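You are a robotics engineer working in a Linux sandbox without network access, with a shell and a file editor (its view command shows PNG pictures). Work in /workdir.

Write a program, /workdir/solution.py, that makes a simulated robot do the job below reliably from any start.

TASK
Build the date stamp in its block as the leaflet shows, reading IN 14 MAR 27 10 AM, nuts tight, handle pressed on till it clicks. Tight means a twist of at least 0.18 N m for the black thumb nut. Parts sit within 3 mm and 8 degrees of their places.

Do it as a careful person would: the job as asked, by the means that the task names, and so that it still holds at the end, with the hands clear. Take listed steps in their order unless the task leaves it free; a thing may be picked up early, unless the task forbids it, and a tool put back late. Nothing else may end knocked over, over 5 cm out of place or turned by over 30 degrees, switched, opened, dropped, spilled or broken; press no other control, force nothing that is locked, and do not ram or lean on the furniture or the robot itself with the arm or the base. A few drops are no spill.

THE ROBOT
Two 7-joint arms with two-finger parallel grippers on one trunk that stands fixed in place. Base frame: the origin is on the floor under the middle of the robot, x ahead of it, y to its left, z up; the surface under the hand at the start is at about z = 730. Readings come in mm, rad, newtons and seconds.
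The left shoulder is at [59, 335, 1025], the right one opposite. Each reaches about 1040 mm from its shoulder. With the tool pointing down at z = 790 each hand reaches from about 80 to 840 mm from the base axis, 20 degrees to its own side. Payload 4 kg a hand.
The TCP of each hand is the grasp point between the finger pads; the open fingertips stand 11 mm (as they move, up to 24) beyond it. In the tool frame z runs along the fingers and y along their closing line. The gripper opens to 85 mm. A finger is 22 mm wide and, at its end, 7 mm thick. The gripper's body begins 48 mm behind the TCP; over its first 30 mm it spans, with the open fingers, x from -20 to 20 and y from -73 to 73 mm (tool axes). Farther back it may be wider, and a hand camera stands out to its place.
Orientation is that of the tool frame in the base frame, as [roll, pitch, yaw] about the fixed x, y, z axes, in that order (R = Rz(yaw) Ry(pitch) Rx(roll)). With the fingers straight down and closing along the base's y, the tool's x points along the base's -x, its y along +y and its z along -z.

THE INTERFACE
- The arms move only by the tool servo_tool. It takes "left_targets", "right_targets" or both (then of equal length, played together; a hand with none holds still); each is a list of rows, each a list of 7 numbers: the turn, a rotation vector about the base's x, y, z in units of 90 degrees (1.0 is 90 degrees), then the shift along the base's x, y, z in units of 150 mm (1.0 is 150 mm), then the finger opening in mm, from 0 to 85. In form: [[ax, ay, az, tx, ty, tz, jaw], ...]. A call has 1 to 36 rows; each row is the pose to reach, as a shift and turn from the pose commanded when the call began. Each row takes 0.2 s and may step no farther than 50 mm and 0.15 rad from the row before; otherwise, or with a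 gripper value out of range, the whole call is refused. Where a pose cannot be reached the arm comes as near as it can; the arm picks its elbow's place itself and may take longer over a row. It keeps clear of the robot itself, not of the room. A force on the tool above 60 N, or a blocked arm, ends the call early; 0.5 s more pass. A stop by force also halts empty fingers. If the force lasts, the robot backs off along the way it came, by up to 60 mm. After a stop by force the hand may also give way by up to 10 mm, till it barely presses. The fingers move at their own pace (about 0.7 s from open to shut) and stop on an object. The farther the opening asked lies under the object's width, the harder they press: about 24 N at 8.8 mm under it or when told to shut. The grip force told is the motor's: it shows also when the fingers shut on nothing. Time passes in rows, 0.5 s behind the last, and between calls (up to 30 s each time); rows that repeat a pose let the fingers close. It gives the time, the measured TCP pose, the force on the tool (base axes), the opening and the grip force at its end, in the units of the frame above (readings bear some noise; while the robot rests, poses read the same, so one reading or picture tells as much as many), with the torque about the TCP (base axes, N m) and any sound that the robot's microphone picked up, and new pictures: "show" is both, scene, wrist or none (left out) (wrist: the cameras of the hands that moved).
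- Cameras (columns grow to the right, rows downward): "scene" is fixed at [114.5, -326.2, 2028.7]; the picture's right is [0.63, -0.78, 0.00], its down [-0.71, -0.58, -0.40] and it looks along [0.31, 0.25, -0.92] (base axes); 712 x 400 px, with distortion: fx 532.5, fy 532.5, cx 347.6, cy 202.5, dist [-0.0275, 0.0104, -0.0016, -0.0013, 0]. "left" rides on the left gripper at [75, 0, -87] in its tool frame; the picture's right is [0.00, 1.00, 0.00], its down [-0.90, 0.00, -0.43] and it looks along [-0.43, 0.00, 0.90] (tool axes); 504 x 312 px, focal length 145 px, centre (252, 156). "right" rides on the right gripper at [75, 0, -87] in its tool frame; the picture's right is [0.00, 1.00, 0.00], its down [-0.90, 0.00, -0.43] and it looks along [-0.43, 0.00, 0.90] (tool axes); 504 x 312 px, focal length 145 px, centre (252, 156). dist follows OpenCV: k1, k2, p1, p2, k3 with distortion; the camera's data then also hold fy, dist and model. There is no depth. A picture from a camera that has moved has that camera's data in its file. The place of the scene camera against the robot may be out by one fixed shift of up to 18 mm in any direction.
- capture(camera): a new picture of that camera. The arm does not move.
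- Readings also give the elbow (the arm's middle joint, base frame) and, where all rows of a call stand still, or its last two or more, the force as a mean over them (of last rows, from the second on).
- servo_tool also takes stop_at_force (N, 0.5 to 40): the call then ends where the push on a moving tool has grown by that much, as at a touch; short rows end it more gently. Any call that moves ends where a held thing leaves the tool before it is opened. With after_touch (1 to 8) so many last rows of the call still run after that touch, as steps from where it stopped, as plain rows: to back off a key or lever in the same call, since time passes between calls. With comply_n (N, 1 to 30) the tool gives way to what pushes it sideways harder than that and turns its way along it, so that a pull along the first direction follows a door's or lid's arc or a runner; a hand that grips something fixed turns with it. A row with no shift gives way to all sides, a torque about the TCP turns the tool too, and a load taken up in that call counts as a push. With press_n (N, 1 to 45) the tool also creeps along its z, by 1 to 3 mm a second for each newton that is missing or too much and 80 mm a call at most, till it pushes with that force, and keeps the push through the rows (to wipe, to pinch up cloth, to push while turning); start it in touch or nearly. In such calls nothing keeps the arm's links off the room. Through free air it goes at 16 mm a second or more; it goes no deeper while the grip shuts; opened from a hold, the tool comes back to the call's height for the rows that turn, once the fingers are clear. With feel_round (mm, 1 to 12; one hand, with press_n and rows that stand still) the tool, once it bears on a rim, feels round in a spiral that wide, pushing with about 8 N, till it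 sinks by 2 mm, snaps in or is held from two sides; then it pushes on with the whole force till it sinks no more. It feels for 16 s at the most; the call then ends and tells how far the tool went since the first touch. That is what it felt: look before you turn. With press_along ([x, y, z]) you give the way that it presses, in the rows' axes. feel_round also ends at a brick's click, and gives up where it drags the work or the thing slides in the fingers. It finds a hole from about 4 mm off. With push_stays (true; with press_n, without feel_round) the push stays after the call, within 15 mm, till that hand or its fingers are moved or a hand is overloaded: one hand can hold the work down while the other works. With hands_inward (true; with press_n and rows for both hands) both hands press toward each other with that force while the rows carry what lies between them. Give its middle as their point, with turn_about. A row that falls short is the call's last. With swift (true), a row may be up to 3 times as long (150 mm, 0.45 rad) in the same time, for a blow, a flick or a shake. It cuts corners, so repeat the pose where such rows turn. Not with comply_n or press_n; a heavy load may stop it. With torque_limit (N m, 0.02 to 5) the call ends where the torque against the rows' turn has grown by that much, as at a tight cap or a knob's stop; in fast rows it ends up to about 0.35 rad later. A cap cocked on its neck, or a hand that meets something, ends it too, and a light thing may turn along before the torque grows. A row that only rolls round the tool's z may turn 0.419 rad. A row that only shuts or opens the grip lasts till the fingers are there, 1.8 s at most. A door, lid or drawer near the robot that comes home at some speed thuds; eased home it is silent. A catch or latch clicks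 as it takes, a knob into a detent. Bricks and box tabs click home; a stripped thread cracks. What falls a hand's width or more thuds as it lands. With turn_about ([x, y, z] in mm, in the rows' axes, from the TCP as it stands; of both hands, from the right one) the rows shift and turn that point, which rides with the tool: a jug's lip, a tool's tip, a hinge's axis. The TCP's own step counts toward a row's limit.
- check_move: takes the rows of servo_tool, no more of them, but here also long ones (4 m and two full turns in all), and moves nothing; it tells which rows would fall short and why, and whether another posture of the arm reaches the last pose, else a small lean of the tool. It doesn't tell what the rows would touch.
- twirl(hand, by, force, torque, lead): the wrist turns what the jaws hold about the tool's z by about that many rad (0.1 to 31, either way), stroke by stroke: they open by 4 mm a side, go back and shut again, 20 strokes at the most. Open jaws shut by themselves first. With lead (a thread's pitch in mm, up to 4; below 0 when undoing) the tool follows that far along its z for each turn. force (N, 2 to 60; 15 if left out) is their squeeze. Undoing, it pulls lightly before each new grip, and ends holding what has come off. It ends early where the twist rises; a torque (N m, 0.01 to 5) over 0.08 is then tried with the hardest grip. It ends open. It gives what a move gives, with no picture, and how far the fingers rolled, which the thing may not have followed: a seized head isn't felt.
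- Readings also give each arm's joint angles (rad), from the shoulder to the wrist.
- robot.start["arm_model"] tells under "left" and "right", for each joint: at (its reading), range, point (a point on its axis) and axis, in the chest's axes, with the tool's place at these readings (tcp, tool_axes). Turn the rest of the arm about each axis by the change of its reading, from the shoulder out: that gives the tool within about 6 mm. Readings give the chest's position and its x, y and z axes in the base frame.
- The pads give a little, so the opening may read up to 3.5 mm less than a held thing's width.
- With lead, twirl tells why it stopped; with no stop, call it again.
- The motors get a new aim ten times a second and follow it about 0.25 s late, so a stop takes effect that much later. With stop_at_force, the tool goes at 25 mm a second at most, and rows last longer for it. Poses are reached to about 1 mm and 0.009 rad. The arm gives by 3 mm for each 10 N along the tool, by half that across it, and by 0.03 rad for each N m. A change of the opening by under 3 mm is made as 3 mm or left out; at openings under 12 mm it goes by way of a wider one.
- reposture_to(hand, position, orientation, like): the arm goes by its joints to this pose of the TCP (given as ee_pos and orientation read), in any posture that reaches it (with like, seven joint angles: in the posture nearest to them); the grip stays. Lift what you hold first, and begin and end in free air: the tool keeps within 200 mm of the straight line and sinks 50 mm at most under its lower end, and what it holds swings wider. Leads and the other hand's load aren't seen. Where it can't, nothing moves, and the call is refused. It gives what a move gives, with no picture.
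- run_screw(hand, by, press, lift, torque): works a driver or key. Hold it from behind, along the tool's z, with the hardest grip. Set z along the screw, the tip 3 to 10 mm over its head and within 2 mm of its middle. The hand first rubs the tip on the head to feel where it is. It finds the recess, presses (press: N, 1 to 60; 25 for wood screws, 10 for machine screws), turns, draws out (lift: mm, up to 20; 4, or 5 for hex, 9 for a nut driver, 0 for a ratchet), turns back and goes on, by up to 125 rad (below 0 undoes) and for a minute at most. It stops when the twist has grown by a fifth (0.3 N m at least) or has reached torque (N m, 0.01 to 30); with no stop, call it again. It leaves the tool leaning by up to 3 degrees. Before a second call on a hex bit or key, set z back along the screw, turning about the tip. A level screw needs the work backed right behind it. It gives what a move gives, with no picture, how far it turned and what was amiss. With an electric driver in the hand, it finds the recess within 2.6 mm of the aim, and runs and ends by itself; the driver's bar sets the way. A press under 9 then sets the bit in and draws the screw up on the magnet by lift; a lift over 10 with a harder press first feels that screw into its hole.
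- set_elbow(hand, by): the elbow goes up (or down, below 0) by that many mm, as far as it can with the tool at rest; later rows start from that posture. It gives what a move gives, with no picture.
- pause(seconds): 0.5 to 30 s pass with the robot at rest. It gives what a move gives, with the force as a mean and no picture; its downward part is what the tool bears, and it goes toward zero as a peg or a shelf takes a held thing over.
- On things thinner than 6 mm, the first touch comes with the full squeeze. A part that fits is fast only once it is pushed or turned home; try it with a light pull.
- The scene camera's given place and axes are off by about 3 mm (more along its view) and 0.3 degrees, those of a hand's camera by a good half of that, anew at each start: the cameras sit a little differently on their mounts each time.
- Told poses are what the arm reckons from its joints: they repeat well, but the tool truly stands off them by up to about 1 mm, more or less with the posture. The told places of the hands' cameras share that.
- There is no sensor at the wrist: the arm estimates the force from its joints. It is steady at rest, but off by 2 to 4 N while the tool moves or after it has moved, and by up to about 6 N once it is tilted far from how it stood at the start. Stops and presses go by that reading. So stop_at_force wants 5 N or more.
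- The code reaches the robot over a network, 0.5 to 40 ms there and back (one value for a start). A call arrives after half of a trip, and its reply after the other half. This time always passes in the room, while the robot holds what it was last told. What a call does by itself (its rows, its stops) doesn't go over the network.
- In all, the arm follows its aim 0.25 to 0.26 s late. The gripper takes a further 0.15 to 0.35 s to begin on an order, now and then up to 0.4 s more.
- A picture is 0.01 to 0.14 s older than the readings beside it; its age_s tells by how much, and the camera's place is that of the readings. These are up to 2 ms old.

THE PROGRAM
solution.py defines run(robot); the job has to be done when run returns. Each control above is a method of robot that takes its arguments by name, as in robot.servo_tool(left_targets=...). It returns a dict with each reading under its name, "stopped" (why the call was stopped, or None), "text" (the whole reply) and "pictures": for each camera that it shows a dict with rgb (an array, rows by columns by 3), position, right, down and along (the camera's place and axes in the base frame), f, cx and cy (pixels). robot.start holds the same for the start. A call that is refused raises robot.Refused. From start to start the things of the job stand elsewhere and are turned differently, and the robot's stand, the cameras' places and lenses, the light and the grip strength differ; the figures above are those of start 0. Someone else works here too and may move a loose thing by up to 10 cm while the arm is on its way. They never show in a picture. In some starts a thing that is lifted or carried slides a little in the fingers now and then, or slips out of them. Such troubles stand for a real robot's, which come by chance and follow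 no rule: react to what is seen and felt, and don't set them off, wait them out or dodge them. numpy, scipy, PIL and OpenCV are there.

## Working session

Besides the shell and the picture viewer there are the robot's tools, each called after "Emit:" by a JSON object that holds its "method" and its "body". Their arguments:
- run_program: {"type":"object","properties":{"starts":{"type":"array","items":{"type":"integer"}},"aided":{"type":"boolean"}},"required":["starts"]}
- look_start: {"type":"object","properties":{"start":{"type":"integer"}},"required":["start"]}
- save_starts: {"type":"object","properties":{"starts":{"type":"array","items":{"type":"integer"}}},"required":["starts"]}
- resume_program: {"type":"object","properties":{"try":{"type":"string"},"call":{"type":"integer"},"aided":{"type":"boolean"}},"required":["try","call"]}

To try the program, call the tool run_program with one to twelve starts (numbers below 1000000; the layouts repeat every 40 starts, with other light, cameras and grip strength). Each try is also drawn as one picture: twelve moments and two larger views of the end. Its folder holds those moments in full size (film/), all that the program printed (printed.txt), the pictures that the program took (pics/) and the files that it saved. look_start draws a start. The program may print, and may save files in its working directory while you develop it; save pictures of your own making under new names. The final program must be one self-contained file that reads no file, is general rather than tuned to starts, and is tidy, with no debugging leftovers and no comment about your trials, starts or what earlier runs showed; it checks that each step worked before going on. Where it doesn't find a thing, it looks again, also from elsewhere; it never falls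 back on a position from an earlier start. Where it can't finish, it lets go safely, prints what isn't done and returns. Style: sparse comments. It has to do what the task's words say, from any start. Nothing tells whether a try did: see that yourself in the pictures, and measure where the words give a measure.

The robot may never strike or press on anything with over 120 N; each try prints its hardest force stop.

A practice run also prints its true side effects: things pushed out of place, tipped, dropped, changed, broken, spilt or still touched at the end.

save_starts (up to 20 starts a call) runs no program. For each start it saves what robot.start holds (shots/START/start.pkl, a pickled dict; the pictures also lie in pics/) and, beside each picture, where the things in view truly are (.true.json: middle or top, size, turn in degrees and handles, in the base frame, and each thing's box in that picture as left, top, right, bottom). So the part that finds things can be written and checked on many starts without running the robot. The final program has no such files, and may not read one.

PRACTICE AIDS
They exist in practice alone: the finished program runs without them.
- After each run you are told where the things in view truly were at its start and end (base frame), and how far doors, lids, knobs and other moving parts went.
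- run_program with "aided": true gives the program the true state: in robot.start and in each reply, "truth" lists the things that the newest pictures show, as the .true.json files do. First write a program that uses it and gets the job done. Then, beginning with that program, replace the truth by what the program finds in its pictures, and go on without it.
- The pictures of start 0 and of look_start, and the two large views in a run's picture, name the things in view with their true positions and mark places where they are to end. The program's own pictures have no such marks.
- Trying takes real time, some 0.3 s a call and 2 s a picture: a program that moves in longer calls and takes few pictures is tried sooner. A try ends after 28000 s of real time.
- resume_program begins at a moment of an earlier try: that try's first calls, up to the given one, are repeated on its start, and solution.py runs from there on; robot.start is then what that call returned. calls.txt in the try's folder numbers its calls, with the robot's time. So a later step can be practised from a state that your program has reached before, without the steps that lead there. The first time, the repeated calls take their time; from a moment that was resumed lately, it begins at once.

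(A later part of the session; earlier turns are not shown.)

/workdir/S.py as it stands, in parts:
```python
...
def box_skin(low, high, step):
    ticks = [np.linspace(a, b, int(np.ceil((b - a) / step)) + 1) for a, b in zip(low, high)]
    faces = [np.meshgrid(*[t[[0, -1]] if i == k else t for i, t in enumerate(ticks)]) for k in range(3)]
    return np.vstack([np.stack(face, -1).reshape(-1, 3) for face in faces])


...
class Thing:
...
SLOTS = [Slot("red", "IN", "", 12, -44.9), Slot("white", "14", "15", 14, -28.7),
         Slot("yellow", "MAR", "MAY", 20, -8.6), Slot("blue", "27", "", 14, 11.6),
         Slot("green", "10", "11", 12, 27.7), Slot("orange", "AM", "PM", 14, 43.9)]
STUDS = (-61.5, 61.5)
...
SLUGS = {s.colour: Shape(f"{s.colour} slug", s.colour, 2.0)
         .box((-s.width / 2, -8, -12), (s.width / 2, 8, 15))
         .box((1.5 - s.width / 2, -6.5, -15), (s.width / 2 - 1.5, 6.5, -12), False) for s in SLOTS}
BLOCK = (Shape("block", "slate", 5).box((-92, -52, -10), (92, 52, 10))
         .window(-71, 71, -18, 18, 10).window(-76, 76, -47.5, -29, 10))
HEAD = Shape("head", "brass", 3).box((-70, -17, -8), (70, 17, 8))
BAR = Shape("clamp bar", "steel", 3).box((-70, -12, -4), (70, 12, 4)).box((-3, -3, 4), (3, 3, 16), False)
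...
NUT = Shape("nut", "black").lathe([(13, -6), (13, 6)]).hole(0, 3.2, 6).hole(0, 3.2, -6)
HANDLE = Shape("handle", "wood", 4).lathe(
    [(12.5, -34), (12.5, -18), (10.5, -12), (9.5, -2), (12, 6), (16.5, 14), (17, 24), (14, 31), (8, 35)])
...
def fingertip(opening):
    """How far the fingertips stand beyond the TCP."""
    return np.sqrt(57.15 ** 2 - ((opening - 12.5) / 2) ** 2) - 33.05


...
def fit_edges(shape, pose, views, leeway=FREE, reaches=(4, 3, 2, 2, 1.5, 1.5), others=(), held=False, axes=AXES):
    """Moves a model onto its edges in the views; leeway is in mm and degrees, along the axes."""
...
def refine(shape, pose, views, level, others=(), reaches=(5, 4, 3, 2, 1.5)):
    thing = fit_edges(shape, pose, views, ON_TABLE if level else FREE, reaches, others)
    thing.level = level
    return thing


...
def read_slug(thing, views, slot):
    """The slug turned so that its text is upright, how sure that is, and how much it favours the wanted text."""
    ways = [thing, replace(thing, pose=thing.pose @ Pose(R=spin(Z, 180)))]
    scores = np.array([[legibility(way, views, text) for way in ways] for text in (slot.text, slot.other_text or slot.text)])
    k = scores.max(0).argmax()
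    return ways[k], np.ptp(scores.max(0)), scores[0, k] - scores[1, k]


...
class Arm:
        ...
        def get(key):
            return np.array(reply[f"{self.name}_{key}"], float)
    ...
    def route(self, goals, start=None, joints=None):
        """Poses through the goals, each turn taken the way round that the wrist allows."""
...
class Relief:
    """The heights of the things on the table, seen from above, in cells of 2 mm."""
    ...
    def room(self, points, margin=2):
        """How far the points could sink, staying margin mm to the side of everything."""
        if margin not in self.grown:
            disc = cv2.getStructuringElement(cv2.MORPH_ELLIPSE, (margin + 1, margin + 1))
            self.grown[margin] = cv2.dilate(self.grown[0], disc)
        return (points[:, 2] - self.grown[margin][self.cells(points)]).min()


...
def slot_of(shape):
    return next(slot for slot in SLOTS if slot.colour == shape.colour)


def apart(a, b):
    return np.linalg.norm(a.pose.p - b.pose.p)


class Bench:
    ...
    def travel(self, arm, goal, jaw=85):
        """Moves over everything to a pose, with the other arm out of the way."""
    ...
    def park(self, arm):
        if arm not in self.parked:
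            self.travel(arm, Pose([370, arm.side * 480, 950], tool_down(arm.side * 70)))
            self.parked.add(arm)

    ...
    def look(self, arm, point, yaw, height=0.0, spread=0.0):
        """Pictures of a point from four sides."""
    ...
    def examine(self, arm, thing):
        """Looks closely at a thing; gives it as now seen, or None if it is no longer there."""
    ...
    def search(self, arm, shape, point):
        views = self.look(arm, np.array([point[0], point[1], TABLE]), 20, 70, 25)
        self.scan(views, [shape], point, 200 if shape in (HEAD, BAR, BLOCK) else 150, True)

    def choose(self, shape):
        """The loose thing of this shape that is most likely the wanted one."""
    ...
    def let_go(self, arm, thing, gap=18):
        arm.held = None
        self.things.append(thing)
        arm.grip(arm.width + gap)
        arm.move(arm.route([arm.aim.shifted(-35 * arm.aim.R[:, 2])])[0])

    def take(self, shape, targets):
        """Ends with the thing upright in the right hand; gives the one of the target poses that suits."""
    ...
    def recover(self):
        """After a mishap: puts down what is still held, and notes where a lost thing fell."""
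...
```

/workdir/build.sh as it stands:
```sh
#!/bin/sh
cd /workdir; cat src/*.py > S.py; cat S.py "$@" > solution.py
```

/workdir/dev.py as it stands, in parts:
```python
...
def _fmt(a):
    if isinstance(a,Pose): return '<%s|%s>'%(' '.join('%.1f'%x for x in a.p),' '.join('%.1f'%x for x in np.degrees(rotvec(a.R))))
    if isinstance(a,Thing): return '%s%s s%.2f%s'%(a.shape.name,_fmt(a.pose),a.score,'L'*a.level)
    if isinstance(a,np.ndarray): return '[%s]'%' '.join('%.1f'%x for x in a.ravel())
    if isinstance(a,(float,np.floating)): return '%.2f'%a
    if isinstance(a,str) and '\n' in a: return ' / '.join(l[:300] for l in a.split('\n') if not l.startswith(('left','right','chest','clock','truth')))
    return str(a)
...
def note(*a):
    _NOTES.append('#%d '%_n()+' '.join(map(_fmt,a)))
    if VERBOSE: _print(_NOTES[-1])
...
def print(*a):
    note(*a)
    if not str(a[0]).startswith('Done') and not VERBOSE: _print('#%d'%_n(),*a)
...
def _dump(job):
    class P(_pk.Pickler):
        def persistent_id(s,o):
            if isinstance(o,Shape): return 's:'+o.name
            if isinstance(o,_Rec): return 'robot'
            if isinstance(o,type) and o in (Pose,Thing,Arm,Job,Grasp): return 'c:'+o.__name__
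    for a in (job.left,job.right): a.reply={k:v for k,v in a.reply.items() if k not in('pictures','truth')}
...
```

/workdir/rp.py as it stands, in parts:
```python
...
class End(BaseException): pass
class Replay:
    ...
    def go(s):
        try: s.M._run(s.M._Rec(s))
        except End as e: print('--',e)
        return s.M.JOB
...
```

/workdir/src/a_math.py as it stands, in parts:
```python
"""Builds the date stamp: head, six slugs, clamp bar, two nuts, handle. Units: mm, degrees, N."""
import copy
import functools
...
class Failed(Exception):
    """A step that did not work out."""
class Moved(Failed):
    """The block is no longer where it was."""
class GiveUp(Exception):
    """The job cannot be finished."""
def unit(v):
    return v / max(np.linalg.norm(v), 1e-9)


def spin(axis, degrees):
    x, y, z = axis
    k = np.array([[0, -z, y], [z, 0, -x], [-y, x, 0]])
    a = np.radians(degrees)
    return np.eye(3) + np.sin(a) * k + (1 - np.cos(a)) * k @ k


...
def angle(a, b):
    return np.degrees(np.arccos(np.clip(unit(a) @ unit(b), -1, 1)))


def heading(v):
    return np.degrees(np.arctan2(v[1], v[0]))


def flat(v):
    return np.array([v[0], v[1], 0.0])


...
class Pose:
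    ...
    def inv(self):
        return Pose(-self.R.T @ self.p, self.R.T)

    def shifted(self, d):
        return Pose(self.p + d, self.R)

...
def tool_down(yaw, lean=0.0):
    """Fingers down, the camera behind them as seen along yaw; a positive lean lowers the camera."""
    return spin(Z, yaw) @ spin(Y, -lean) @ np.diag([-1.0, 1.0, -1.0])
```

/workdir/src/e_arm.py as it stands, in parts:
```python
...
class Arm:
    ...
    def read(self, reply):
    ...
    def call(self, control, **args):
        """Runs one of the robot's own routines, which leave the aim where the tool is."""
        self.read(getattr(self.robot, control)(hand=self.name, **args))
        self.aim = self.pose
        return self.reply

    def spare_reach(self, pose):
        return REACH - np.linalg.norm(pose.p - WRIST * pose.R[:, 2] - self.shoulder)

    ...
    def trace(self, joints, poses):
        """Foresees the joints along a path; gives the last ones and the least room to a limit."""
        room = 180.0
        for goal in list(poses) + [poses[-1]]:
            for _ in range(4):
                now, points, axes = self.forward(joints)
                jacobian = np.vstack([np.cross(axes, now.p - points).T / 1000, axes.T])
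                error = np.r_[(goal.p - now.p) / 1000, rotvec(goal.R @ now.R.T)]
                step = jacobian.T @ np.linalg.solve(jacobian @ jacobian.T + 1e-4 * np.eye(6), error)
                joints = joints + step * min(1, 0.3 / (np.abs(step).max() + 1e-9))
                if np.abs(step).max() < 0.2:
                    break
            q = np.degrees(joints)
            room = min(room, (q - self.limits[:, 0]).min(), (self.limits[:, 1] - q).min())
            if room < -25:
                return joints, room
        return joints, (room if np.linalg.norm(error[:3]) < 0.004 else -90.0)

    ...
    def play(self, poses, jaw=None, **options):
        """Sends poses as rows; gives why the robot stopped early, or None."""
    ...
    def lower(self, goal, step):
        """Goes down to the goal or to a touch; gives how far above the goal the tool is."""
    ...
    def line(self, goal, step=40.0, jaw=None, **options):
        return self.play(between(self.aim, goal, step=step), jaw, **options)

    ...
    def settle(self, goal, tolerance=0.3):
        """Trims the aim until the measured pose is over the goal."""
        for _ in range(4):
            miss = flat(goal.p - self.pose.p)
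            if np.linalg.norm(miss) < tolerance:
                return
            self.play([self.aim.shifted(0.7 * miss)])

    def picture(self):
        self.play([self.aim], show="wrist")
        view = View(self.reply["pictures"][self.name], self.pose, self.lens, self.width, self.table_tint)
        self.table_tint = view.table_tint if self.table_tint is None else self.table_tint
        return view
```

```bash
cd /workdir && python3 - <<'EOF'
import re
s=open('src/e_arm.py').read()
s=s.replace("for goal in list(poses) + [poses[-1]]:","for goal in list(poses) + 3 * [poses[-1]]:")
open('src/e_arm.py','w').write(s)
EOF
cat > src/h_job.py <<'EOF'


# ---------------------------------------------------------------- the job

TIGHT = 0.25


class Job(Bench):
    def __init__(self, robot):
        super().__init__(robot)
        self.block = self.head = self.trouble = None
        self.nuts, self.done = {}, []

    def retry(self, step):
        for _ in range(7):
            try:
                if self.trouble:
                    self.recover()
                    if isinstance(self.trouble, Moved):
                        self.find_stamp_again()
                self.trouble = None
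                return step()
            except Failed as trouble:
                self.trouble = self.trouble if isinstance(self.trouble, Moved) else trouble
                print(f"Trying again: {trouble}.")
        raise GiveUp("it kept going wrong")

    def find_stamp_again(self):
        old = self.block
        self.search(self.right, BLOCK, old.pose.p)
        self.block = self.choose(BLOCK)
        self.carry_along(self.block.pose @ old.pose.inv())
        self.ready_block()

    def carry_along(self, shift):
        for thing in self.built:
            thing.pose = shift @ thing.pose

    def reach_to_spare(self, block):
        return min(self.right.spare_reach(Pose(block([x, 0, 90]), tool_down(0))) for x in STUDS)

    def ready_block(self):
        for _ in range(6):
            old = self.choose(BLOCK)
            seen, views = self.examine(self.right, old)
            self.block = seen or self.choose(BLOCK)
            self.carry_along(self.block.pose @ old.pose.inv())
            if seen and self.reach_to_spare(seen.pose) > 0:
                return self.renew_head(views) if self.built else None
            if seen:
                self.draw_block_nearer()
        raise Failed("the block is not within reach")

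    def draw_block_nearer(self):
        arm, block = self.right, self.block.pose
        relief = Relief([thing for thing in self.things if thing is not self.block and thing not in self.built])
        sole, home = block(box_skin((-92, -52, -9), (92, 52, -9), 5)), unit(flat(arm.shoulder - block.p))
        pulls = []
        for way in (spin(Z, a) @ home for a in range(-60, 61, 10)):
            length = next((d for d in range(5, 250, 5) if self.reach_to_spare(block.shifted(d * way)) > 4), 250)
            blocked = any(relief.room(sole + d * way, 4) < 0 for d in range(5, length + 6, 5))
            pulls.append((length + 300 * blocked, length * way))
        pull = min(pulls, key=lambda option: option[0])[1]
        along = block.R[:, 0] @ unit(pull)
        spot = block([45 * along, 0, 4])
        outward = heading(-pull)
        tools = [Pose(spot - fingertip(16) * R[:, 2] + 11 * np.sin(np.radians(lean)) * Z, R)
                 for lean in (0, 8, 16, 24) for R in [tool_down(outward, lean)]]
        tool = next((tool for tool in tools if arm.spare_reach(tool.shifted(25 * Z)) > 0), tools[-1])
        self.travel(arm, tool.shifted(25 * Z), 16)
        arm.lower(tool.shifted(-2 * Z), 2.0)
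        arm.line(arm.aim.shifted(pull + 12 * unit(pull)), step=3.5, press_n=18, press_along=[0, 0, -1])
        arm.line(arm.aim.shifted(25 * Z - 2 * unit(pull)))
        self.block.pose = block.shifted(pull)
        self.carry_along(Pose(pull))

    def lower_onto(self, base, target, depth):
        """Brings the held part over its place on the base and lowers it; gives how high it stays."""
        arm, held = self.right, self.right.held
        hover = (target @ held.pose.inv()).shifted((depth + 6) * Z)
        self.travel(arm, hover)
        view = arm.picture()
        seen = fit_edges(held.shape, view.tool @ held.pose, [view], (2, 0.2, 0.7, 0.3, 3, 0.3), (5, 4, 3, 2, 1.5, 1.5),
                         held=True, axes=view.tool.R)
        stamp = [thing for thing in [self.block] + self.built if thing is not base]
        check = fit_edges(base.shape, base.pose, [view], (2, 2, 0.01, 0.01, 0.01, 2), (4, 3, 2, 1.5), stamp + [seen], True)
        note("hover", held.shape.name, view.tool.inv() @ seen.pose, held.pose, seen.score, base.pose.inv() @ check.pose, check.score)
        if check.score < 0.2 or apart(check, base) > 2.5:
            raise Moved("the stamp is not where it was seen")
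        if seen.score < 0.3 or np.linalg.norm(seen.pose.p - view.tool(held.pose.p)) > 3:
            raise Failed(f"the {held.shape.name} has slid in the fingers")
        goal = target @ held.pose.inv()
        arm.line(goal.shifted((depth + 2) * Z))
        arm.settle(goal)
        trim = flat(arm.aim.p - goal.p)
        arm.lower(goal.shifted(trim - 1.5 * Z), 1.0)
        note("lowered", arm.pose.p - goal.p, arm.force)
        if arm.pose.p[2] - goal.p[2] > 2:
            arm.play([arm.aim], press_n=6, feel_round=2.5)
            note("felt", arm.pose.p - goal.p, arm.force, arm.reply["text"])
        return arm.pose.p[2] - goal.p[2]

    def install(self, shape, base, places, depth):
        target = self.take(shape, [base.pose @ place for place in places])
        if self.lower_onto(base, target, depth) > 2:
            self.right.line(self.right.aim.shifted((depth + 8) * Z))
            raise Failed(f"the {shape.name} did not go in")
        return Thing(shape, target, 1.0, True, self.right.held.favour)

    def renew_head(self, views):
        seen = refine(HEAD, self.head.pose, views, True, [self.block] + self.built[1:], (3, 2, 1.5, 1.5))
        note("head", self.head.pose.inv() @ seen.pose, seen.score)
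        if seen.score < 0.25:
            raise Moved("the stamp is not where it was seen")
        self.carry_along(seen.pose @ self.head.pose.inv())

    def confirm(self, part, point):
        """Looks at the stamp, checks the part that was fitted last and renews the head's pose."""
        views = self.look(self.right, point, heading(self.block.pose.R[:, 0]))
        others = [thing for thing in [self.block] + self.built if thing is not part]
        seen = refine(part.shape, part.pose, views, False, others, (4, 3, 2, 1.5, 1.5))
        note("confirm", part.shape.name, part.pose.inv() @ seen.pose, seen.score)
        if seen.score < 0.3 or apart(seen, part) > 2.5 or angle(seen.pose.R[:, 2], Z) > 7:
            raise Failed(f"the {part.shape.name} does not sit in its place")
        if part.shape.slug:
            upright, margin, part.favour = read_slug(seen, views, slot_of(part.shape))
            note("read", upright is seen, margin, part.favour)
            if part.favour < -0.03 or (upright is not seen and margin > 0.06):
                raise Failed(f"the {part.shape.name} does not read as it should")
        self.built.append(part)
        self.head = self.built[0]
        self.renew_head(views)

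    def fit_head(self):
        head = self.install(HEAD, self.block, [Pose(12 * Z)], 6)
        self.let_go(self.right, head, 10)
        self.confirm(head, head.pose([SLOTS[0].x, 0, 8]))

    def fit_slug(self, slot):
        slug = self.install(SLUGS[slot.colour], self.head, [Pose([slot.x, 0, 7])], 13)
        self.let_go(self.right, slug, 8)
        self.confirm(slug, self.head.pose([slot.x + 17 if slot is not SLOTS[-1] else 0, 0, 10]))

    def fit_bar(self):
        bar = self.install(BAR, self.head, [Pose(26 * Z, spin(Z, a)) for a in (0, 180)], 20)
        self.let_go(self.right, bar, 10)
        self.confirm(bar, self.head.pose([0, 0, 25]))

    def start_nut(self, x):
        arm = self.right
        nut = self.install(NUT, self.head, [Pose([x, 0, 42], spin(Z, a)) for a in (0, 120, 240)], 6)
        arm.held = None
        self.things.append(nut)
        top = arm.pose.p[2]
        for _ in range(2):
            reply = arm.call("twirl", by=12.5, force=15, lead=1.0)
            note("twirl", arm.pose.p[2] - top, reply["text"])
        nut.pose = nut.pose.shifted((arm.pose.p[2] - top) * Z)
        arm.line(arm.aim.shifted(25 * Z), jaw=arm.width + 8)
        self.confirm(nut, nut.pose.p)
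        self.nuts[x] = nut

    def tighten(self, x):
        arm, nut = self.right, self.nuts[x]
        tool = Pose(nut.pose.p + (fingertip(26) - 4) * Z, tool_down(-90))
        self.travel(arm, tool.shifted(20 * Z), 40)
        arm.lower(tool, 3.0)
        arm.settle(tool)
        for _ in range(3):
            reply = arm.call("twirl", by=20, force=15, torque=TIGHT, lead=1.0)
            note("twirl", arm.pose.p - tool.p, reply["text"])
            if reply["stopped"]:
                break
        nut.pose = self.head.pose @ Pose([x, 0, 36])
        arm.line(arm.aim.shifted(25 * Z), jaw=arm.width + 8)

    def fit_handle(self):
        arm = self.right
        handle = self.install(HANDLE, self.head, [Pose(67 * Z, spin(Z, a)) for a in (0, 120, 240)], 9)
        self.let_go(arm, handle, 14)
        tool = Pose(handle.pose([0, 0, 35 + fingertip(0)]), arm.aim.R)
        self.travel(arm, tool.shifted(8 * Z), 0)
        note("touch", arm.lower(tool.shifted(-5 * Z), 1.0), arm.force)
        for push in (30, 45):
            arm.play([arm.aim] * 12, press_n=push)
            note("press", arm.pose.p - tool.p, arm.force, arm.reply["text"], list(arm.reply))
        arm.line(tool.shifted(8 * Z))
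        note("touch", arm.lower(tool.shifted(-5 * Z), 1.0), arm.force)
        arm.line(tool.shifted(25 * Z))
        handle.pose = handle.pose.shifted(-3 * Z)
        self.confirm(handle, handle.pose([0, 0, -20]))

    def steps(self):
        yield "a look at the table", self.survey
        yield "the block", self.ready_block
        yield "the head", self.fit_head
        for slot in SLOTS:
            yield f"the slug {slot.text}", functools.partial(self.fit_slug, slot)
        yield "the clamp bar", self.fit_bar
        for side, x in zip(("left", "right"), STUDS):
            yield f"the {side} nut", functools.partial(self.start_nut, x)
        for side, x in zip(("left", "right"), STUDS):
            yield f"tightening the {side} nut", functools.partial(self.tighten, x)
        yield "the handle", self.fit_handle

    def clear_hands(self):
        for arm in (self.left, self.right):
            with contextlib.suppress(Failed):
                if arm.held:
                    self.recover()
            with contextlib.suppress(Failed):
                self.park(arm)


def run(robot):
    job = Job(robot)
    try:
        for name, step in job.steps():
            if name not in job.done:
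                job.retry(step)
                job.done.append(name)
                print(f"Done: {name}.")
    except GiveUp as trouble:
        print(f"Gave up, as {trouble}. Not done: {', '.join(name for name, _ in job.steps() if name not in job.done)}.")
    job.clear_hands()
EOF
sed -i 's/^import copy$/import contextlib\nimport copy/' src/a_math.py
sed -i 's/if isinstance(o,type) and o in (Pose,Thing,Arm,Job,Grasp)/if isinstance(o,type) and o in (Pose,Thing,Arm,Job,Grasp,Failed,Moved)/' dev.py
./build.sh dev.py && python3 -c "import solution"
```

```text
(no output)
```

Emit:
{"method": "run_program", "body": {"starts": [3,0,5], "aided": true}}

```text
start 3: the program ran to its end; ended at 171 s after 98 calls; force stops 0; side effects: stamp type in is still touched; picture: runs/019_start3/film.png
truly, at the start (base frame, mm): setting block middle [669.0, -119.0, 740.0], turned 6.0 degrees; stamp head middle [678.0, -455.0, 767.0], turned -159.0 degrees; red type slug middle [563.0, 149.0, 738.0], turned 90.0 degrees; white type slug middle [666.0, 186.0, 753.0], turned 2.0 degrees; yellow type slug middle [558.0, 30.0, 738.0], turned -94.0 degrees; blue type slug middle [753.0, 32.0, 738.0], turned -108.0 degrees; green type slug middle [556.0, 119.0, 736.0], turned 42.0 degrees; orange type slug middle [744.0, 214.0, 737.0], turned 40.0 degrees; clamp bar middle [577.0, -320.0, 748.0], turned 55.0 degrees; black thumb nut middle [720.0, -260.0, 736.0], turned -59.0 degrees; black thumb nut middle [756.0, -359.0, 741.0], turned -74.0 degrees; stamp handle middle [565.0, -445.0, 750.0], turned -108.0 degrees; yellow type slug middle [625.0, 162.0, 753.0], turned -90.0 degrees; orange type slug middle [625.0, 90.0, 753.0], turned -90.0 degrees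; white type slug middle [689.0, 126.0, 753.0], turned -90.0 degrees; type case middle [657.0, 90.0, 739.0], turned -90.0 degrees
truly, at the end (base frame, mm): setting block middle [669.0, -119.0, 740.0], turned 6.0 degrees; stamp head middle [669.0, -119.0, 769.0], turned 6.0 degrees; red type slug middle [370.0, 481.0, 924.0], turned 160.0 degrees; white type slug middle [666.0, 186.0, 753.0], turned 2.0 degrees; yellow type slug middle [558.0, 30.0, 738.0], turned -94.0 degrees; blue type slug middle [753.0, 32.0, 738.0], turned -108.0 degrees; green type slug middle [557.0, 120.0, 736.0], turned -16.0 degrees; orange type slug middle [744.0, 214.0, 737.0], turned 40.0 degrees; clamp bar middle [577.0, -320.0, 748.0], turned 55.0 degrees; black thumb nut middle [720.0, -260.0, 736.0], turned -59.0 degrees; black thumb nut middle [756.0, -359.0, 741.0], turned -74.0 degrees; stamp handle middle [565.0, -445.0, 751.0], turned -109.0 degrees; yellow t-shirt middle [630.0, 494.0, 762.0], its own corners (two of the hem, then the upper outer ends) [[551.0, 490.0, 731.0], [623.0, 499.0, 731.0], [679.0, 396.0, 731.0], [575.0, 571.0, 731.0]], the middle of its top edge [714.0, 472.0, 735.0], 21% lying open; stamp board middle [656.0, -383.0, 738.0], turned -90.0 degrees
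#97 Trying again: there is no free place for the red slug.
#97 Trying again: there is no free place for the red slug.
#97 Trying again: there is no free place for the red slug.
#97 Trying again: there is no free place for the red slug.
#97 Trying again: there is no free place for the red slug.
#97 Trying again: there is no free place for the red slug.
#97 Trying again: there is no free place for the red slug.
#97 Gave up, as it kept going wrong. Not done: the slug IN, the slug 14, the slug MAR, the slug 27, the slug 10, the slug AM, the clamp bar, the left nut, the right nut, tightening the left nut, tightening the right nut, the handle.
last: #81 Done: the head. cpu 24

start 0: the program ran to its end; ended at 1311 s after 729 calls; force stops 0; side effects: none; picture: runs/019_start0/film.png
truly, at the start (base frame, mm): setting block middle [584.0, -51.0, 740.0], turned -82.0 degrees; stamp head middle [597.0, -292.0, 771.0], turned -67.0 degrees; red type slug middle [587.0, 320.0, 736.0], turned -154.0 degrees; yellow type slug middle [508.0, 245.0, 740.0], turned -63.0 degrees; blue type slug middle [504.0, 172.0, 738.0], turned -99.0 degrees; green type slug middle [545.0, 287.0, 753.0], turned -39.0 degrees; orange type slug middle [605.0, 165.0, 753.0], turned -18.0 degrees; clamp bar middle [652.0, -268.0, 756.0], turned -67.0 degrees; black thumb nut middle [517.0, -283.0, 744.0], turned 43.0 degrees; black thumb nut middle [687.0, -376.0, 736.0], turned 95.0 degrees; stamp handle middle [516.0, -385.0, 751.0], turned -157.0 degrees; yellow type slug middle [575.0, 262.0, 753.0], turned -90.0 degrees; orange type slug middle [575.0, 190.0, 753.0], turned -90.0 degrees; white type slug middle [639.0, 226.0, 753.0], turned -90.0 degrees; type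 case middle [607.0, 190.0, 739.0], turned -90.0 degrees; green type slug middle [639.0, 154.0, 753.0], turned -90.0 degrees
truly, at the end (base frame, mm): setting block middle [584.0, -51.0, 740.0], turned -82.0 degrees; stamp head middle [584.0, -51.0, 769.0], turned -82.0 degrees; clamp bar middle [584.0, -52.0, 784.0], turned -82.0 degrees; black thumb nut middle [391.0, 121.0, 736.0], turned 166.0 degrees; stamp handle middle [513.0, -380.0, 751.0], turned 156.0 degrees; yellow t-shirt middle [580.0, 594.0, 762.0], its own corners (two of the hem, then the upper outer ends) [[501.0, 590.0, 731.0], [573.0, 599.0, 731.0], [629.0, 496.0, 731.0], [525.0, 671.0, 731.0]], the middle of its top edge [664.0, 572.0, 735.0], 21% lying open; yellow type slug middle [575.0, 262.0, 753.0], turned -90.0 degrees; stamp board middle [592.0, -294.0, 738.0], turned -67.0 degrees; orange type slug middle [575.0, 190.0, 753.0], turned -90.0 degrees; white type slug middle [639.0, 226.0, 753.0], turned -90.0 degrees; type case middle [607.0, 190.0, 739.0], turned -90.0 degrees
#241 Trying again: the yellow slug did not go in.
#243 Trying again: the yellow slug slipped out of the fingers.
#643 Trying again: the nut slipped out of the fingers.
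#713 Trying again: the right arm did not arrive (fell short).
#716 Trying again: the right arm did not arrive (fell short).
#719 Trying again: the right arm did not arrive (fell short).
#722 Trying again: the right arm did not arrive (fell short).
#725 Trying again: the right arm did not arrive (fell short).
#728 Trying again: the right arm did not arrive (fell short).
#728 Gave up, as it kept going wrong. Not done: the left nut, the right nut, tightening the left nut, tightening the right nut, the handle.
last: #562 Done: the clamp bar. cpu 63

start 5: the program ran to its end; ended at 169 s after 94 calls; force stops 0; side effects: stamp type in is still touched; picture: runs/019_start5/film.png
truly, at the start (base frame, mm): setting block middle [610.0, -85.0, 740.0], turned -8.0 degrees; stamp head middle [662.0, -320.0, 771.0], turned -90.0 degrees; red type slug middle [558.0, 81.0, 736.0], turned -156.0 degrees; white type slug middle [661.0, 107.0, 753.0], turned -91.0 degrees; yellow type slug middle [577.0, 194.0, 742.0], turned 106.0 degrees; blue type slug middle [649.0, 274.0, 737.0], turned 65.0 degrees; green type slug middle [731.0, 262.0, 736.0], turned -134.0 degrees; orange type slug middle [552.0, 122.0, 737.0], turned 113.0 degrees; clamp bar middle [722.0, -320.0, 756.0], turned -90.0 degrees; black thumb nut middle [761.0, -378.0, 738.0], turned -93.0 degrees; black thumb nut middle [581.0, -211.0, 738.0], turned -100.0 degrees; stamp handle middle [581.0, -299.0, 754.0], turned -102.0 degrees; orange type slug middle [625.0, 140.0, 753.0], turned -90.0 degrees; yellow type slug middle [625.0, 212.0, 753.0], turned -90.0 degrees; type case middle [657.0, 140.0, 739.0], turned -90.0 degrees; white type slug middle [689.0, 176.0, 753.0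], turned -90.0 degrees
truly, at the end (base frame, mm): setting block middle [610.0, -85.0, 740.0], turned -8.0 degrees; stamp head middle [611.0, -85.0, 769.0], turned -8.0 degrees; red type slug middle [370.0, 482.0, 924.0], turned -107.0 degrees; white type slug middle [661.0, 107.0, 753.0], turned -91.0 degrees; yellow type slug middle [577.0, 194.0, 742.0], turned 106.0 degrees; blue type slug middle [649.0, 274.0, 737.0], turned 65.0 degrees; green type slug middle [731.0, 262.0, 736.0], turned -134.0 degrees; orange type slug middle [552.0, 122.0, 737.0], turned 113.0 degrees; clamp bar middle [722.0, -320.0, 756.0], turned -90.0 degrees; black thumb nut middle [761.0, -378.0, 738.0], turned -93.0 degrees; black thumb nut middle [581.0, -211.0, 738.0], turned -100.0 degrees; stamp handle middle [587.0, -301.0, 753.0], turned -28.0 degrees; yellow t-shirt middle [630.0, 544.0, 762.0], its own corners (two of the hem, then the upper outer ends) [[551.0, 540.0, 731.0], [623.0, 549.0, 731.0], [679.0, 446.0, 731.0], [575.0, 621.0, 731.0]], the middle of its top edge [714.0, 522.0, 735.0], 21% lying open; stamp board middle [657.0, -320.0, 738.0], turned -90.0 degrees; yellow type slug middle [625.0, 212.0, 753.0], turned -90.0 degrees
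#93 Trying again: there is no free place for the red slug.
#93 Trying again: there is no free place for the red slug.
#93 Trying again: there is no free place for the red slug.
#93 Trying again: there is no free place for the red slug.
#93 Trying again: there is no free place for the red slug.
#93 Trying again: there is no free place for the red slug.
#93 Trying again: there is no free place for the red slug.
#93 Gave up, as it kept going wrong. Not done: the slug IN, the slug 14, the slug MAR, the slug 27, the slug 10, the slug AM, the clamp bar, the left nut, the right nut, tightening the left nut, tightening the right nut, the handle.
last: #77 Done: the head. cpu 24
```

```bash
cd /workdir && ls runs/019_start0; cut -c1-260 runs/019_start0/notes.txt | grep -v CHECKP; cat > /tmp/t.py <<'EOF'
import sys;sys.path.insert(0,'/workdir')
from rp import *
R=Replay('019_start3',85);M=R.M
fp=M.free_places
def f(arm,shape,held,things,near):
    P=fp(arm,shape,held,things,near);print(len(P),M._fmt(held),M._fmt(arm.aim),np.degrees(arm.joints))
    for p in P[:4]:
        t=p@held.inv();print(p.p,p.R[:,2],t.R[:,2],arm.route([t.shifted(40*M.Z),t])[2])
    raise End('x')
M.free_places=f
R.go()
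EOF
OMP_NUM_THREADS=1 python3 /tmp/t.py
```

```text
calls.txt
film
film.png
log.pkl
notes.txt
pics
printed.txt
solution.py
#18 Done: a look at the table.
#26 Done: the block.
#44 hover head <-0.2 0.1 23.8|-180.0 -0.1 0.3> <0.4 0.0 21.7|-180.0 -0.0 -0.0> 0.76 <-0.6 0.2 -0.0|0.0 0.0 0.0> 0.69
#47 lowered [0.1 0.2 2.5] [1.5 0.0 -2.7]
#48 felt [0.4 0.3 2.0] [0.8 0.3 0.7] the right tool went since the first touch: [0.3, 0.1, -0.5]
#58 confirm head <-0.0 -0.0 0.3|-0.1 0.3 -0.5> 0.80
#58 head <-0.0 0.1 0.0|0.0 0.0 -0.5> 0.78
#58 Done: the head.
#100 hover red slug <-2.8 -0.0 29.1|180.0 0.0 0.6> <-2.9 -0.0 29.0|-180.0 0.0 0.4> 0.48 <-0.4 0.1 -0.0|0.0 0.0 0.2> 0.83
#103 lowered [0.0 -0.1 0.2] [-0.9 -1.4 6.7]
#114 confirm red slug <0.6 -0.8 0.4|-3.2 -1.2 -0.6> 0.47
#114 read True 0.68 0.00
#114 head <-0.2 -0.1 0.0|0.0 0.0 0.1> 0.80
#114 Done: the slug IN.
#176 hover white slug <-2.2 -0.0 30.4|180.0 0.0 -0.1> <-1.7 0.0 30.3|180.0 -0.0 -0.4> 0.55 <-0.2 -0.1 -0.0|0.0 0.0 0.3> 0.79
#180 lowered [-0.1 -0.4 11.7] [0.7 -1.0 -0.5]
#181 felt [-1.4 -1.8 0.1] [1.6 -0.4 -0.2] the right tool went since the first touch: [-1.4, -1.9, 0.0] / stopped in row 1 (right hand): it sank and bears again, or is held from two sides; the commanded pose is now the measured one
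#191 confirm white slug <-0.3 -1.7 0.2|-2.5 2.9 1.8> 0.69
#191 read True 0.44 0.30
#191 head <0.3 -0.5 0.0|-0.0 0.0 0.6> 0.81
#191 Done: the slug 14.
#232 hover yellow slug <2.3 -0.1 30.1|179.9 0.0 -4.7> <0.4 -0.0 29.9|-180.0 -0.0 -0.2> 0.46 <-0.0 0.1 -0.0|0.0 0.0 -0.1> 0.77
#239 lowered [0.2 -0.1 2.3] [0.3 -1.1 2.6]
#240 felt [1.4 0.8 2.1] [-0.4 1.4 2.1] the right tool went since the first touch: [1.1, 0.9, 0.0]
#241 Trying again: the yellow slug did not go in.
#243 Trying again: the yellow slug slipped out of the fingers.
#293 hover yellow slug <-1.1 -0.0 29.9|-0.0 178.8 -0.0> <0.3 0.0 29.8|0.0 -179.9 0.0> 0.58 <0.4 0.3 -0.0|-0.0 -0.0 -0.5> 0.77
#296 lowered [0.1 0.1 -0.0] [0.0 -0.6 4.2]
#308 confirm yellow slug <0.1 0.2 0.5|0.5 -0.0 0.1> 0.50
#308 read True 0.42 0.08
#308 head <0.3 0.0 0.0|0.0 -0.0 -0.4> 0.77
#308 Done: the slug MAR.
#360 hover blue slug <-2.2 -0.0 30.3|180.0 0.0 1.1> <-1.6 0.0 30.2|180.0 0.0 -0.0> 0.72 <-0.8 -0.0 -0.0|0.0 0.0 -0.2> 0.76
#362 lowered [0.2 0.1 0.2] [0.7 -0.3 5.9]
#373 confirm blue slug <0.1 -0.3 0.9|-2.5 0.5 0.6> 0.67
#373 read True 0.43 0.00
#373 head <-0.0 0.1 0.0|-0.0 0.0 0.1> 0.76
#373 Done: the slug 27.
#436 hover green slug <-3.2 0.0 29.9|-180.0 -0.0 -1.1> <-3.2 -0.0 29.9|-180.0 0.0 -0.2> 0.68 <-0.8 0.1 -0.0|-0.0 -0.0 -0.2> 0.72
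#438 lowered [-0.2 0.0 0.2] [-0.7 -1.3 3.2]
#450 confirm green slug <-0.1 -0.1 0.6|-0.0 1.0 0.0> 0.71
#450 read True 0.40 0.18
#450 head <-0.2 -0.1 0.0|0.0 -0.0 0.1> 0.74
#450 Done: the slug 10.
#513 hover orange slug <-3.9 0.0 29.9|180.0 0.0 2.1> <-1.8 0.0 30.1|180.0 -0.0 0.2> 0.56 <-0.4 -0.1 0.0|0.0 0.0 -0.1> 0.70
#515 lowered [0.2 0.0 0.3] [-0.1 0.3 4.7]
#527 confirm orange slug <0.7 0.2 0.8|1.3 -2.5 0.2> 0.66
#527 read True 0.27 0.17
#527 head <0.3 0.1 0.0|-0.0 0.0 -0.2> 0.74
#527 Done: the slug AM.
#545 hover clamp bar <-0.7 -0.1 21.3|180.0 -0.0 0.3> <-0.2 -0.0 20.8|180.0 -0.0 -0.3> 0.78 <-1.6 -0.1 -0.0|0.0 -0.0 -0.3> 0.44
#551 lowered [-0.0 -0.1 -0.2] [2.7 0.2 2.8]
#562 confirm clamp bar <0.2 0.1 0.2|-0.6 0.3 0.0> 0.56
#562 head <-0.4 0.0 0.0|0.0 0.0 0.2> 0.51
#562 Done: the clamp bar.
#643 Trying again: the nut slipped out of the fingers.
#713 Trying again: the right arm did not arrive (fell short).
#716 Trying again: the right arm did not arrive (fell short).
#719 Trying again: the right arm did not arrive (fell short).
#722 Trying again: the right arm did not arrive (fell short).
#725 Trying again: the right arm did not arrive (fell short).
#728 Trying again: the right arm did not arrive (fell short).
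#728 Gave up, as it kept going wrong. Not done: the left nut, the right nut, tightening the left nut, tightening the right nut, the handle.
#81 CHECKPOINT
144 <-1.4 -0.0 25.7|87.9 87.9 55.0> <549.5 149.7 783.9|0.8 154.0 -0.2> [  71.68   67.21   77.12  117.51  -95.8    50.48 -128.29]
[390.  40. 745.] [0. 0. 1.] [-0.   -0.9  -0.44] -5.749172446211304
[390.  80. 745.] [0. 0. 1.] [-0.   -0.9  -0.44] -7.925957543575748
[390.   0. 745.] [0. 0. 1.] [-0.   -0.9  -0.44] -2.806302500977438
[390.  40. 745.] [0. 0. 1.] [ 0.23 -0.87 -0.44] -9.88898381846127
-- x
```

```bash
cd /workdir && cat > /tmp/t.py <<'EOF'
import sys;sys.path.insert(0,'/workdir')
from rp import *
from scipy.spatial.transform import Rotation
R=Replay(sys.argv[1]);a,b,st=map(int,sys.argv[2:5]);last={}
for n,(name,k,q) in enumerate(R.D['log'],R.base+1):
    if a<=n<=b:
        for h in('left','right'):
            if (h+'_targets' in k or k.get('hand')==h) and len(k.get(h+'_targets',[0]*9))>=st:
                Rm=Rotation.from_euler('xyz',q[h+'_orientation']).as_matrix()
                print(n,h[0],len(k.get(h+'_targets',[])),np.round(q[h+'_ee_pos']).astype(int),'yaw',round(np.degrees(np.arctan2(-Rm[1,0],-Rm[0,0]))),'tilt',round(np.degrees(np.arccos(-Rm[2,2]))),np.degrees(q[h+'_joint angles']).round().astype(int),'el',np.round(q[h+'_elbow']).astype(int),'w',q[h+'_grip_width'],(q['stopped'] or '')[:50])
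EOF
cp /tmp/t.py js.py; python3 js.py 019_start3 1 100 4; python3 js.py 019_start0 690 730 3
```

```text
1 r 12 [ 370 -480  950] yaw -70 tilt 0 [-50  14 -30 112   8  56 127] el [ 118 -411 1434] w 85.1 
2 l 8 [540 300 864] yaw 20 tilt 0 [-16  39 -32  94  24  54 136] el [ 308  409 1355] w 85.1 
4 l 4 [690 280 864] yaw 20 tilt 0 [ -7  56 -30  55  26  74 142] el [ 406  379 1260] w 85.1 
6 l 6 [680  80 865] yaw 20 tilt 0 [ 14  62 -28  42  25  80 128] el [ 421  249 1226] w 85.1 
8 l 4 [539  60 865] yaw 20 tilt 0 [ 13  46 -30  79  24  62 113] el [ 353  267 1320] w 85.1 
10 l 15 [370 480 950] yaw 70 tilt 0 [-41  13 -18 112   5  56 131] el [ 126  395 1435] w 85.1 
11 r 13 [ 540 -129  864] yaw -20 tilt 0 [  1  45 -39  85  30  61 114] el [ 355 -332 1325] w 85.1 
13 r 4 [ 681 -130  865] yaw -20 tilt 0 [  6  61 -36  48  32  79 127] el [ 424 -300 1234] w 85.1 
15 r 7 [ 690 -400  865] yaw -20 tilt 0 [-20  58 -37  55  32  76 150] el [ 391 -460 1250] w 85.1 
17 r 4 [ 539 -420  865] yaw -20 tilt 0 [-36  42 -41  92  32  58 144] el [ 283 -498 1340] w 85.1 
19 r 11 [ 670 -118  797] yaw -39 tilt 0 [  8  63 -31  55  29  69 107] el [ 431 -287 1219] w 85.1 
21 r 6 [ 669 -118  797] yaw -129 tilt 0 [ 32  62  33  57 -31  69  48] el [ 378 -138 1222] w 85.1 
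23 r 5 [ 669 -118  797] yaw 141 tilt 0 [ 42  70  64  58 -59  81 -30] el [ 363  -72 1163] w 85.1 
25 r 5 [ 669 -118  797] yaw 64 tilt 0 [  43   74   74   58  -67   85 -104] el [ 361  -58 1137] w 85.1 
27 r 11 [ 678 -453  801] yaw 66 tilt 0 [ 14  72  73  62 -66  84 -70] el [ 452 -240 1149] w 85.1 
29 r 8 [ 679 -453  802] yaw 156 tilt 0 [ -6  57  12  61 -11  63  -6] el [ 410 -375 1253] w 85.1 
31 r 6 [ 679 -453  802] yaw -114 tilt 0 [-31  67 -52  59  49  74  52] el [ 387 -532 1196] w 85.1 
33 r 7 [ 679 -453  802] yaw -24 tilt 0 [-34  72 -67  59  62  80 137] el [ 386 -560 1159] w 85.1 
35 r 19 [ 680 -456  791] yaw -159 tilt 8 [-31  70 -49  52  39  77  16] el [ 393 -537 1176] w 85.1 
39 r 7 [ 679 -456  770] yaw -159 tilt 8 [-31  71 -48  52  40  75  16] el [ 396 -540 1166] w 47.9 
42 r 14 [ 430 -200  773] yaw 120 tilt 3 [  5  39 -17 115  17  29 -93] el [ 320 -313 1355] w 34.0 
43 r 12 [ 430 -200  759] yaw 120 tilt 3 [  6  40 -16 116  17  27 -94] el [ 330 -308 1347] w 34.0 stopped in row 12 (right hand): the force on the t
48 r 6 [ 430 -200  798] yaw 75 tilt 0 [  17   34   -3  116    3   31 -128] el [ 283 -267 1376] w 84.8 
50 r 5 [ 430 -200  796] yaw 165 tilt 0 [ -1  37 -30 115  31  35 -64] el [ 313 -342 1361] w 84.8 
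52 r 8 [ 430 -201  797] yaw -105 tilt 0 [-17  47 -55 115  54  48   5] el [ 352 -425 1313] w 84.8 
54 r 5 [ 430 -200  797] yaw -15 tilt 0 [-24  62 -75 114  69  67  83] el [ 394 -487 1227] w 84.8 
56 r 7 [ 430 -200  779] yaw -60 tilt 0 [-21  58 -65 115  66  57  40] el [ 387 -462 1255] w 84.8 
60 r 7 [ 430 -200  759] yaw -60 tilt 0 [-20  60 -64 115  70  56  38] el [ 397 -460 1241] w 46.9 
63 r 17 [ 669 -119  785] yaw -174 tilt 0 [  3  67 -43  56  41  70 -34] el [ 444 -315 1196] w 34.0 
70 r 10 [ 668 -119  773] yaw -174 tilt 0 [  3  67 -42  56  42  69 -34] el [ 447 -315 1190] w 34.0 stopped in row 10 (right hand): the force on the t
74 r 13 [ 624 -123  798] yaw 96 tilt 0 [   9   56  -24   69   23   60 -119] el [ 403 -284 1264] w 84.8 
76 r 6 [ 624 -124  798] yaw -174 tilt 0 [ -4  67 -60  68  56  74 -47] el [ 444 -367 1192] w 84.8 
78 r 5 [ 624 -124  798] yaw -84 tilt 0 [ -7  74 -73  69  69  81  39] el [ 458 -389 1149] w 84.8 
80 r 6 [ 624 -124  798] yaw 6 tilt 0 [ -8  79 -83  68  77  87 127] el [ 466 -397 1114] w 84.8 
82 r 15 [ 371 -479  950] yaw -70 tilt 0 [ -78   55 -102  111   54   87   74] el [ 118 -668 1269] w 84.8 
83 l 15 [564 150 783] yaw -1 tilt 0 [  2  52 -31  86  31  51 138] el [ 389  324 1287] w 85.1 
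85 l 6 [564 150 791] yaw 89 tilt 0 [ 27  47  13  87 -13  48  82] el [ 337  196 1312] w 85.1 
87 l 6 [564 150 782] yaw 179 tilt 0 [ 48  57  54  88 -51  61  20] el [ 303   68 1248] w 85.1 
89 l 7 [563 150 791] yaw -91 tilt 1 [ 55  65  71  89 -64  73 -63] el [ 289   21 1195] w 85.1 
91 l 13 [549 150 779] yaw 0 tilt 26 [  72   68   77  118  -98   50 -127] el [ 192  -39 1178] w 85.1 
95 l 7 [550 150 761] yaw 0 tilt 26 [  71   70   74  118 -101   50 -125] el [ 199  -42 1165] w 18.2 
98 l 15 [369 480 950] yaw 70 tilt 0 [  32   48  104  114  -47   84 -165] el [ 336  170 1299] w 11.9 
690 l 5 [ 490 -246  782] yaw 115 tilt 0 [  64   82   80   24  102  -94 -156] el [ 252  -41 1078] w 85.2 
692 l 8 [ 490 -246  782] yaw -29 tilt 0 [ 64  82  80  23 102 -94 -12] el [ 255  -39 1078] w 85.2 
693 l 7 [ 491 -246  783] yaw -156 tilt 0 [ 63  80  70  23 112 -92 114] el [ 258  -35 1091] w 85.2 
695 l 4 [ 490 -247  782] yaw -98 tilt 0 [ 64  80  72  24 111 -91  57] el [ 253  -38 1090] w 85.2 
697 l 20 [ 494 -254  785] yaw 50 tilt 8 [ 60  80  71  25 103 -92 -87] el [ 274  -27 1090] w 85.2 
698 l 9 [ 514 -279  785] yaw 120 tilt 12 [  69   80   78   39  100  -80 -152] el [ 215  -55 1092] w 85.2 
702 l 7 [ 513 -279  765] yaw 120 tilt 12 [  70   81   77   39   99  -78 -151] el [ 215  -57 1081] w 39.3 
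705 l 19 [433 -28 790] yaw -30 tilt 12 [ 68  62  55  76 133 -79  20] el [ 205  -15 1217] w 25.6 
706 l 12 [388 117 773] yaw -117 tilt 12 [ 69  43  40 116 154 -33 102] el [ 170   58 1327] w 25.6 
707 l 12 [388 117 757] yaw -117 tilt 12 [ 68  45  38 116 152 -31 103] el [ 179   53 1318] w 25.6 stopped in row 12 (left hand): the force on the to
710 l 4 [384 110 950] yaw -117 tilt 12 [ 86  28  63 105 165 -62  98] el [  82  126 1392] w 43.6 
711 l 19 [373 402 950] yaw 31 tilt 2 [ 48  39  97 116 141 -76  34] el [ 250  139 1348] w 85.2 
712 l 5 [370 480 950] yaw 70 tilt 0 [ 33  45 101 114 135 -81  12] el [ 322  174 1315] w 85.2 
713 r 21 [388  80 950] yaw 24 tilt 1 [ 77  39  47  78 151 -75  -5] el [ 129  -68 1347] w 85.2 
716 r 7 [388  80 952] yaw 24 tilt 1 [ 77  39  47  78 151 -75  -5] el [ 129  -69 1347] w 85.2 
719 r 7 [388  80 952] yaw 24 tilt 1 [ 77  39  47  78 151 -75  -5] el [ 129  -69 1347] w 85.2 
722 r 7 [388  80 952] yaw 24 tilt 1 [ 77  39  47  78 151 -75  -5] el [ 129  -69 1347] w 85.2 
725 r 7 [388  80 952] yaw 24 tilt 1 [ 77  39  47  78 151 -75  -5] el [ 129  -69 1347] w 85.2 
728 r 7 [388  80 952] yaw 24 tilt 1 [ 77  39  47  78 151 -75  -5] el [ 129  -69 1347] w 85.2 
729 r 15 [ 370 -480  950] yaw -70 tilt 0 [ 31  25  77 114 153 -63 -12] el [ 220 -246 1405] w 85.2 
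```

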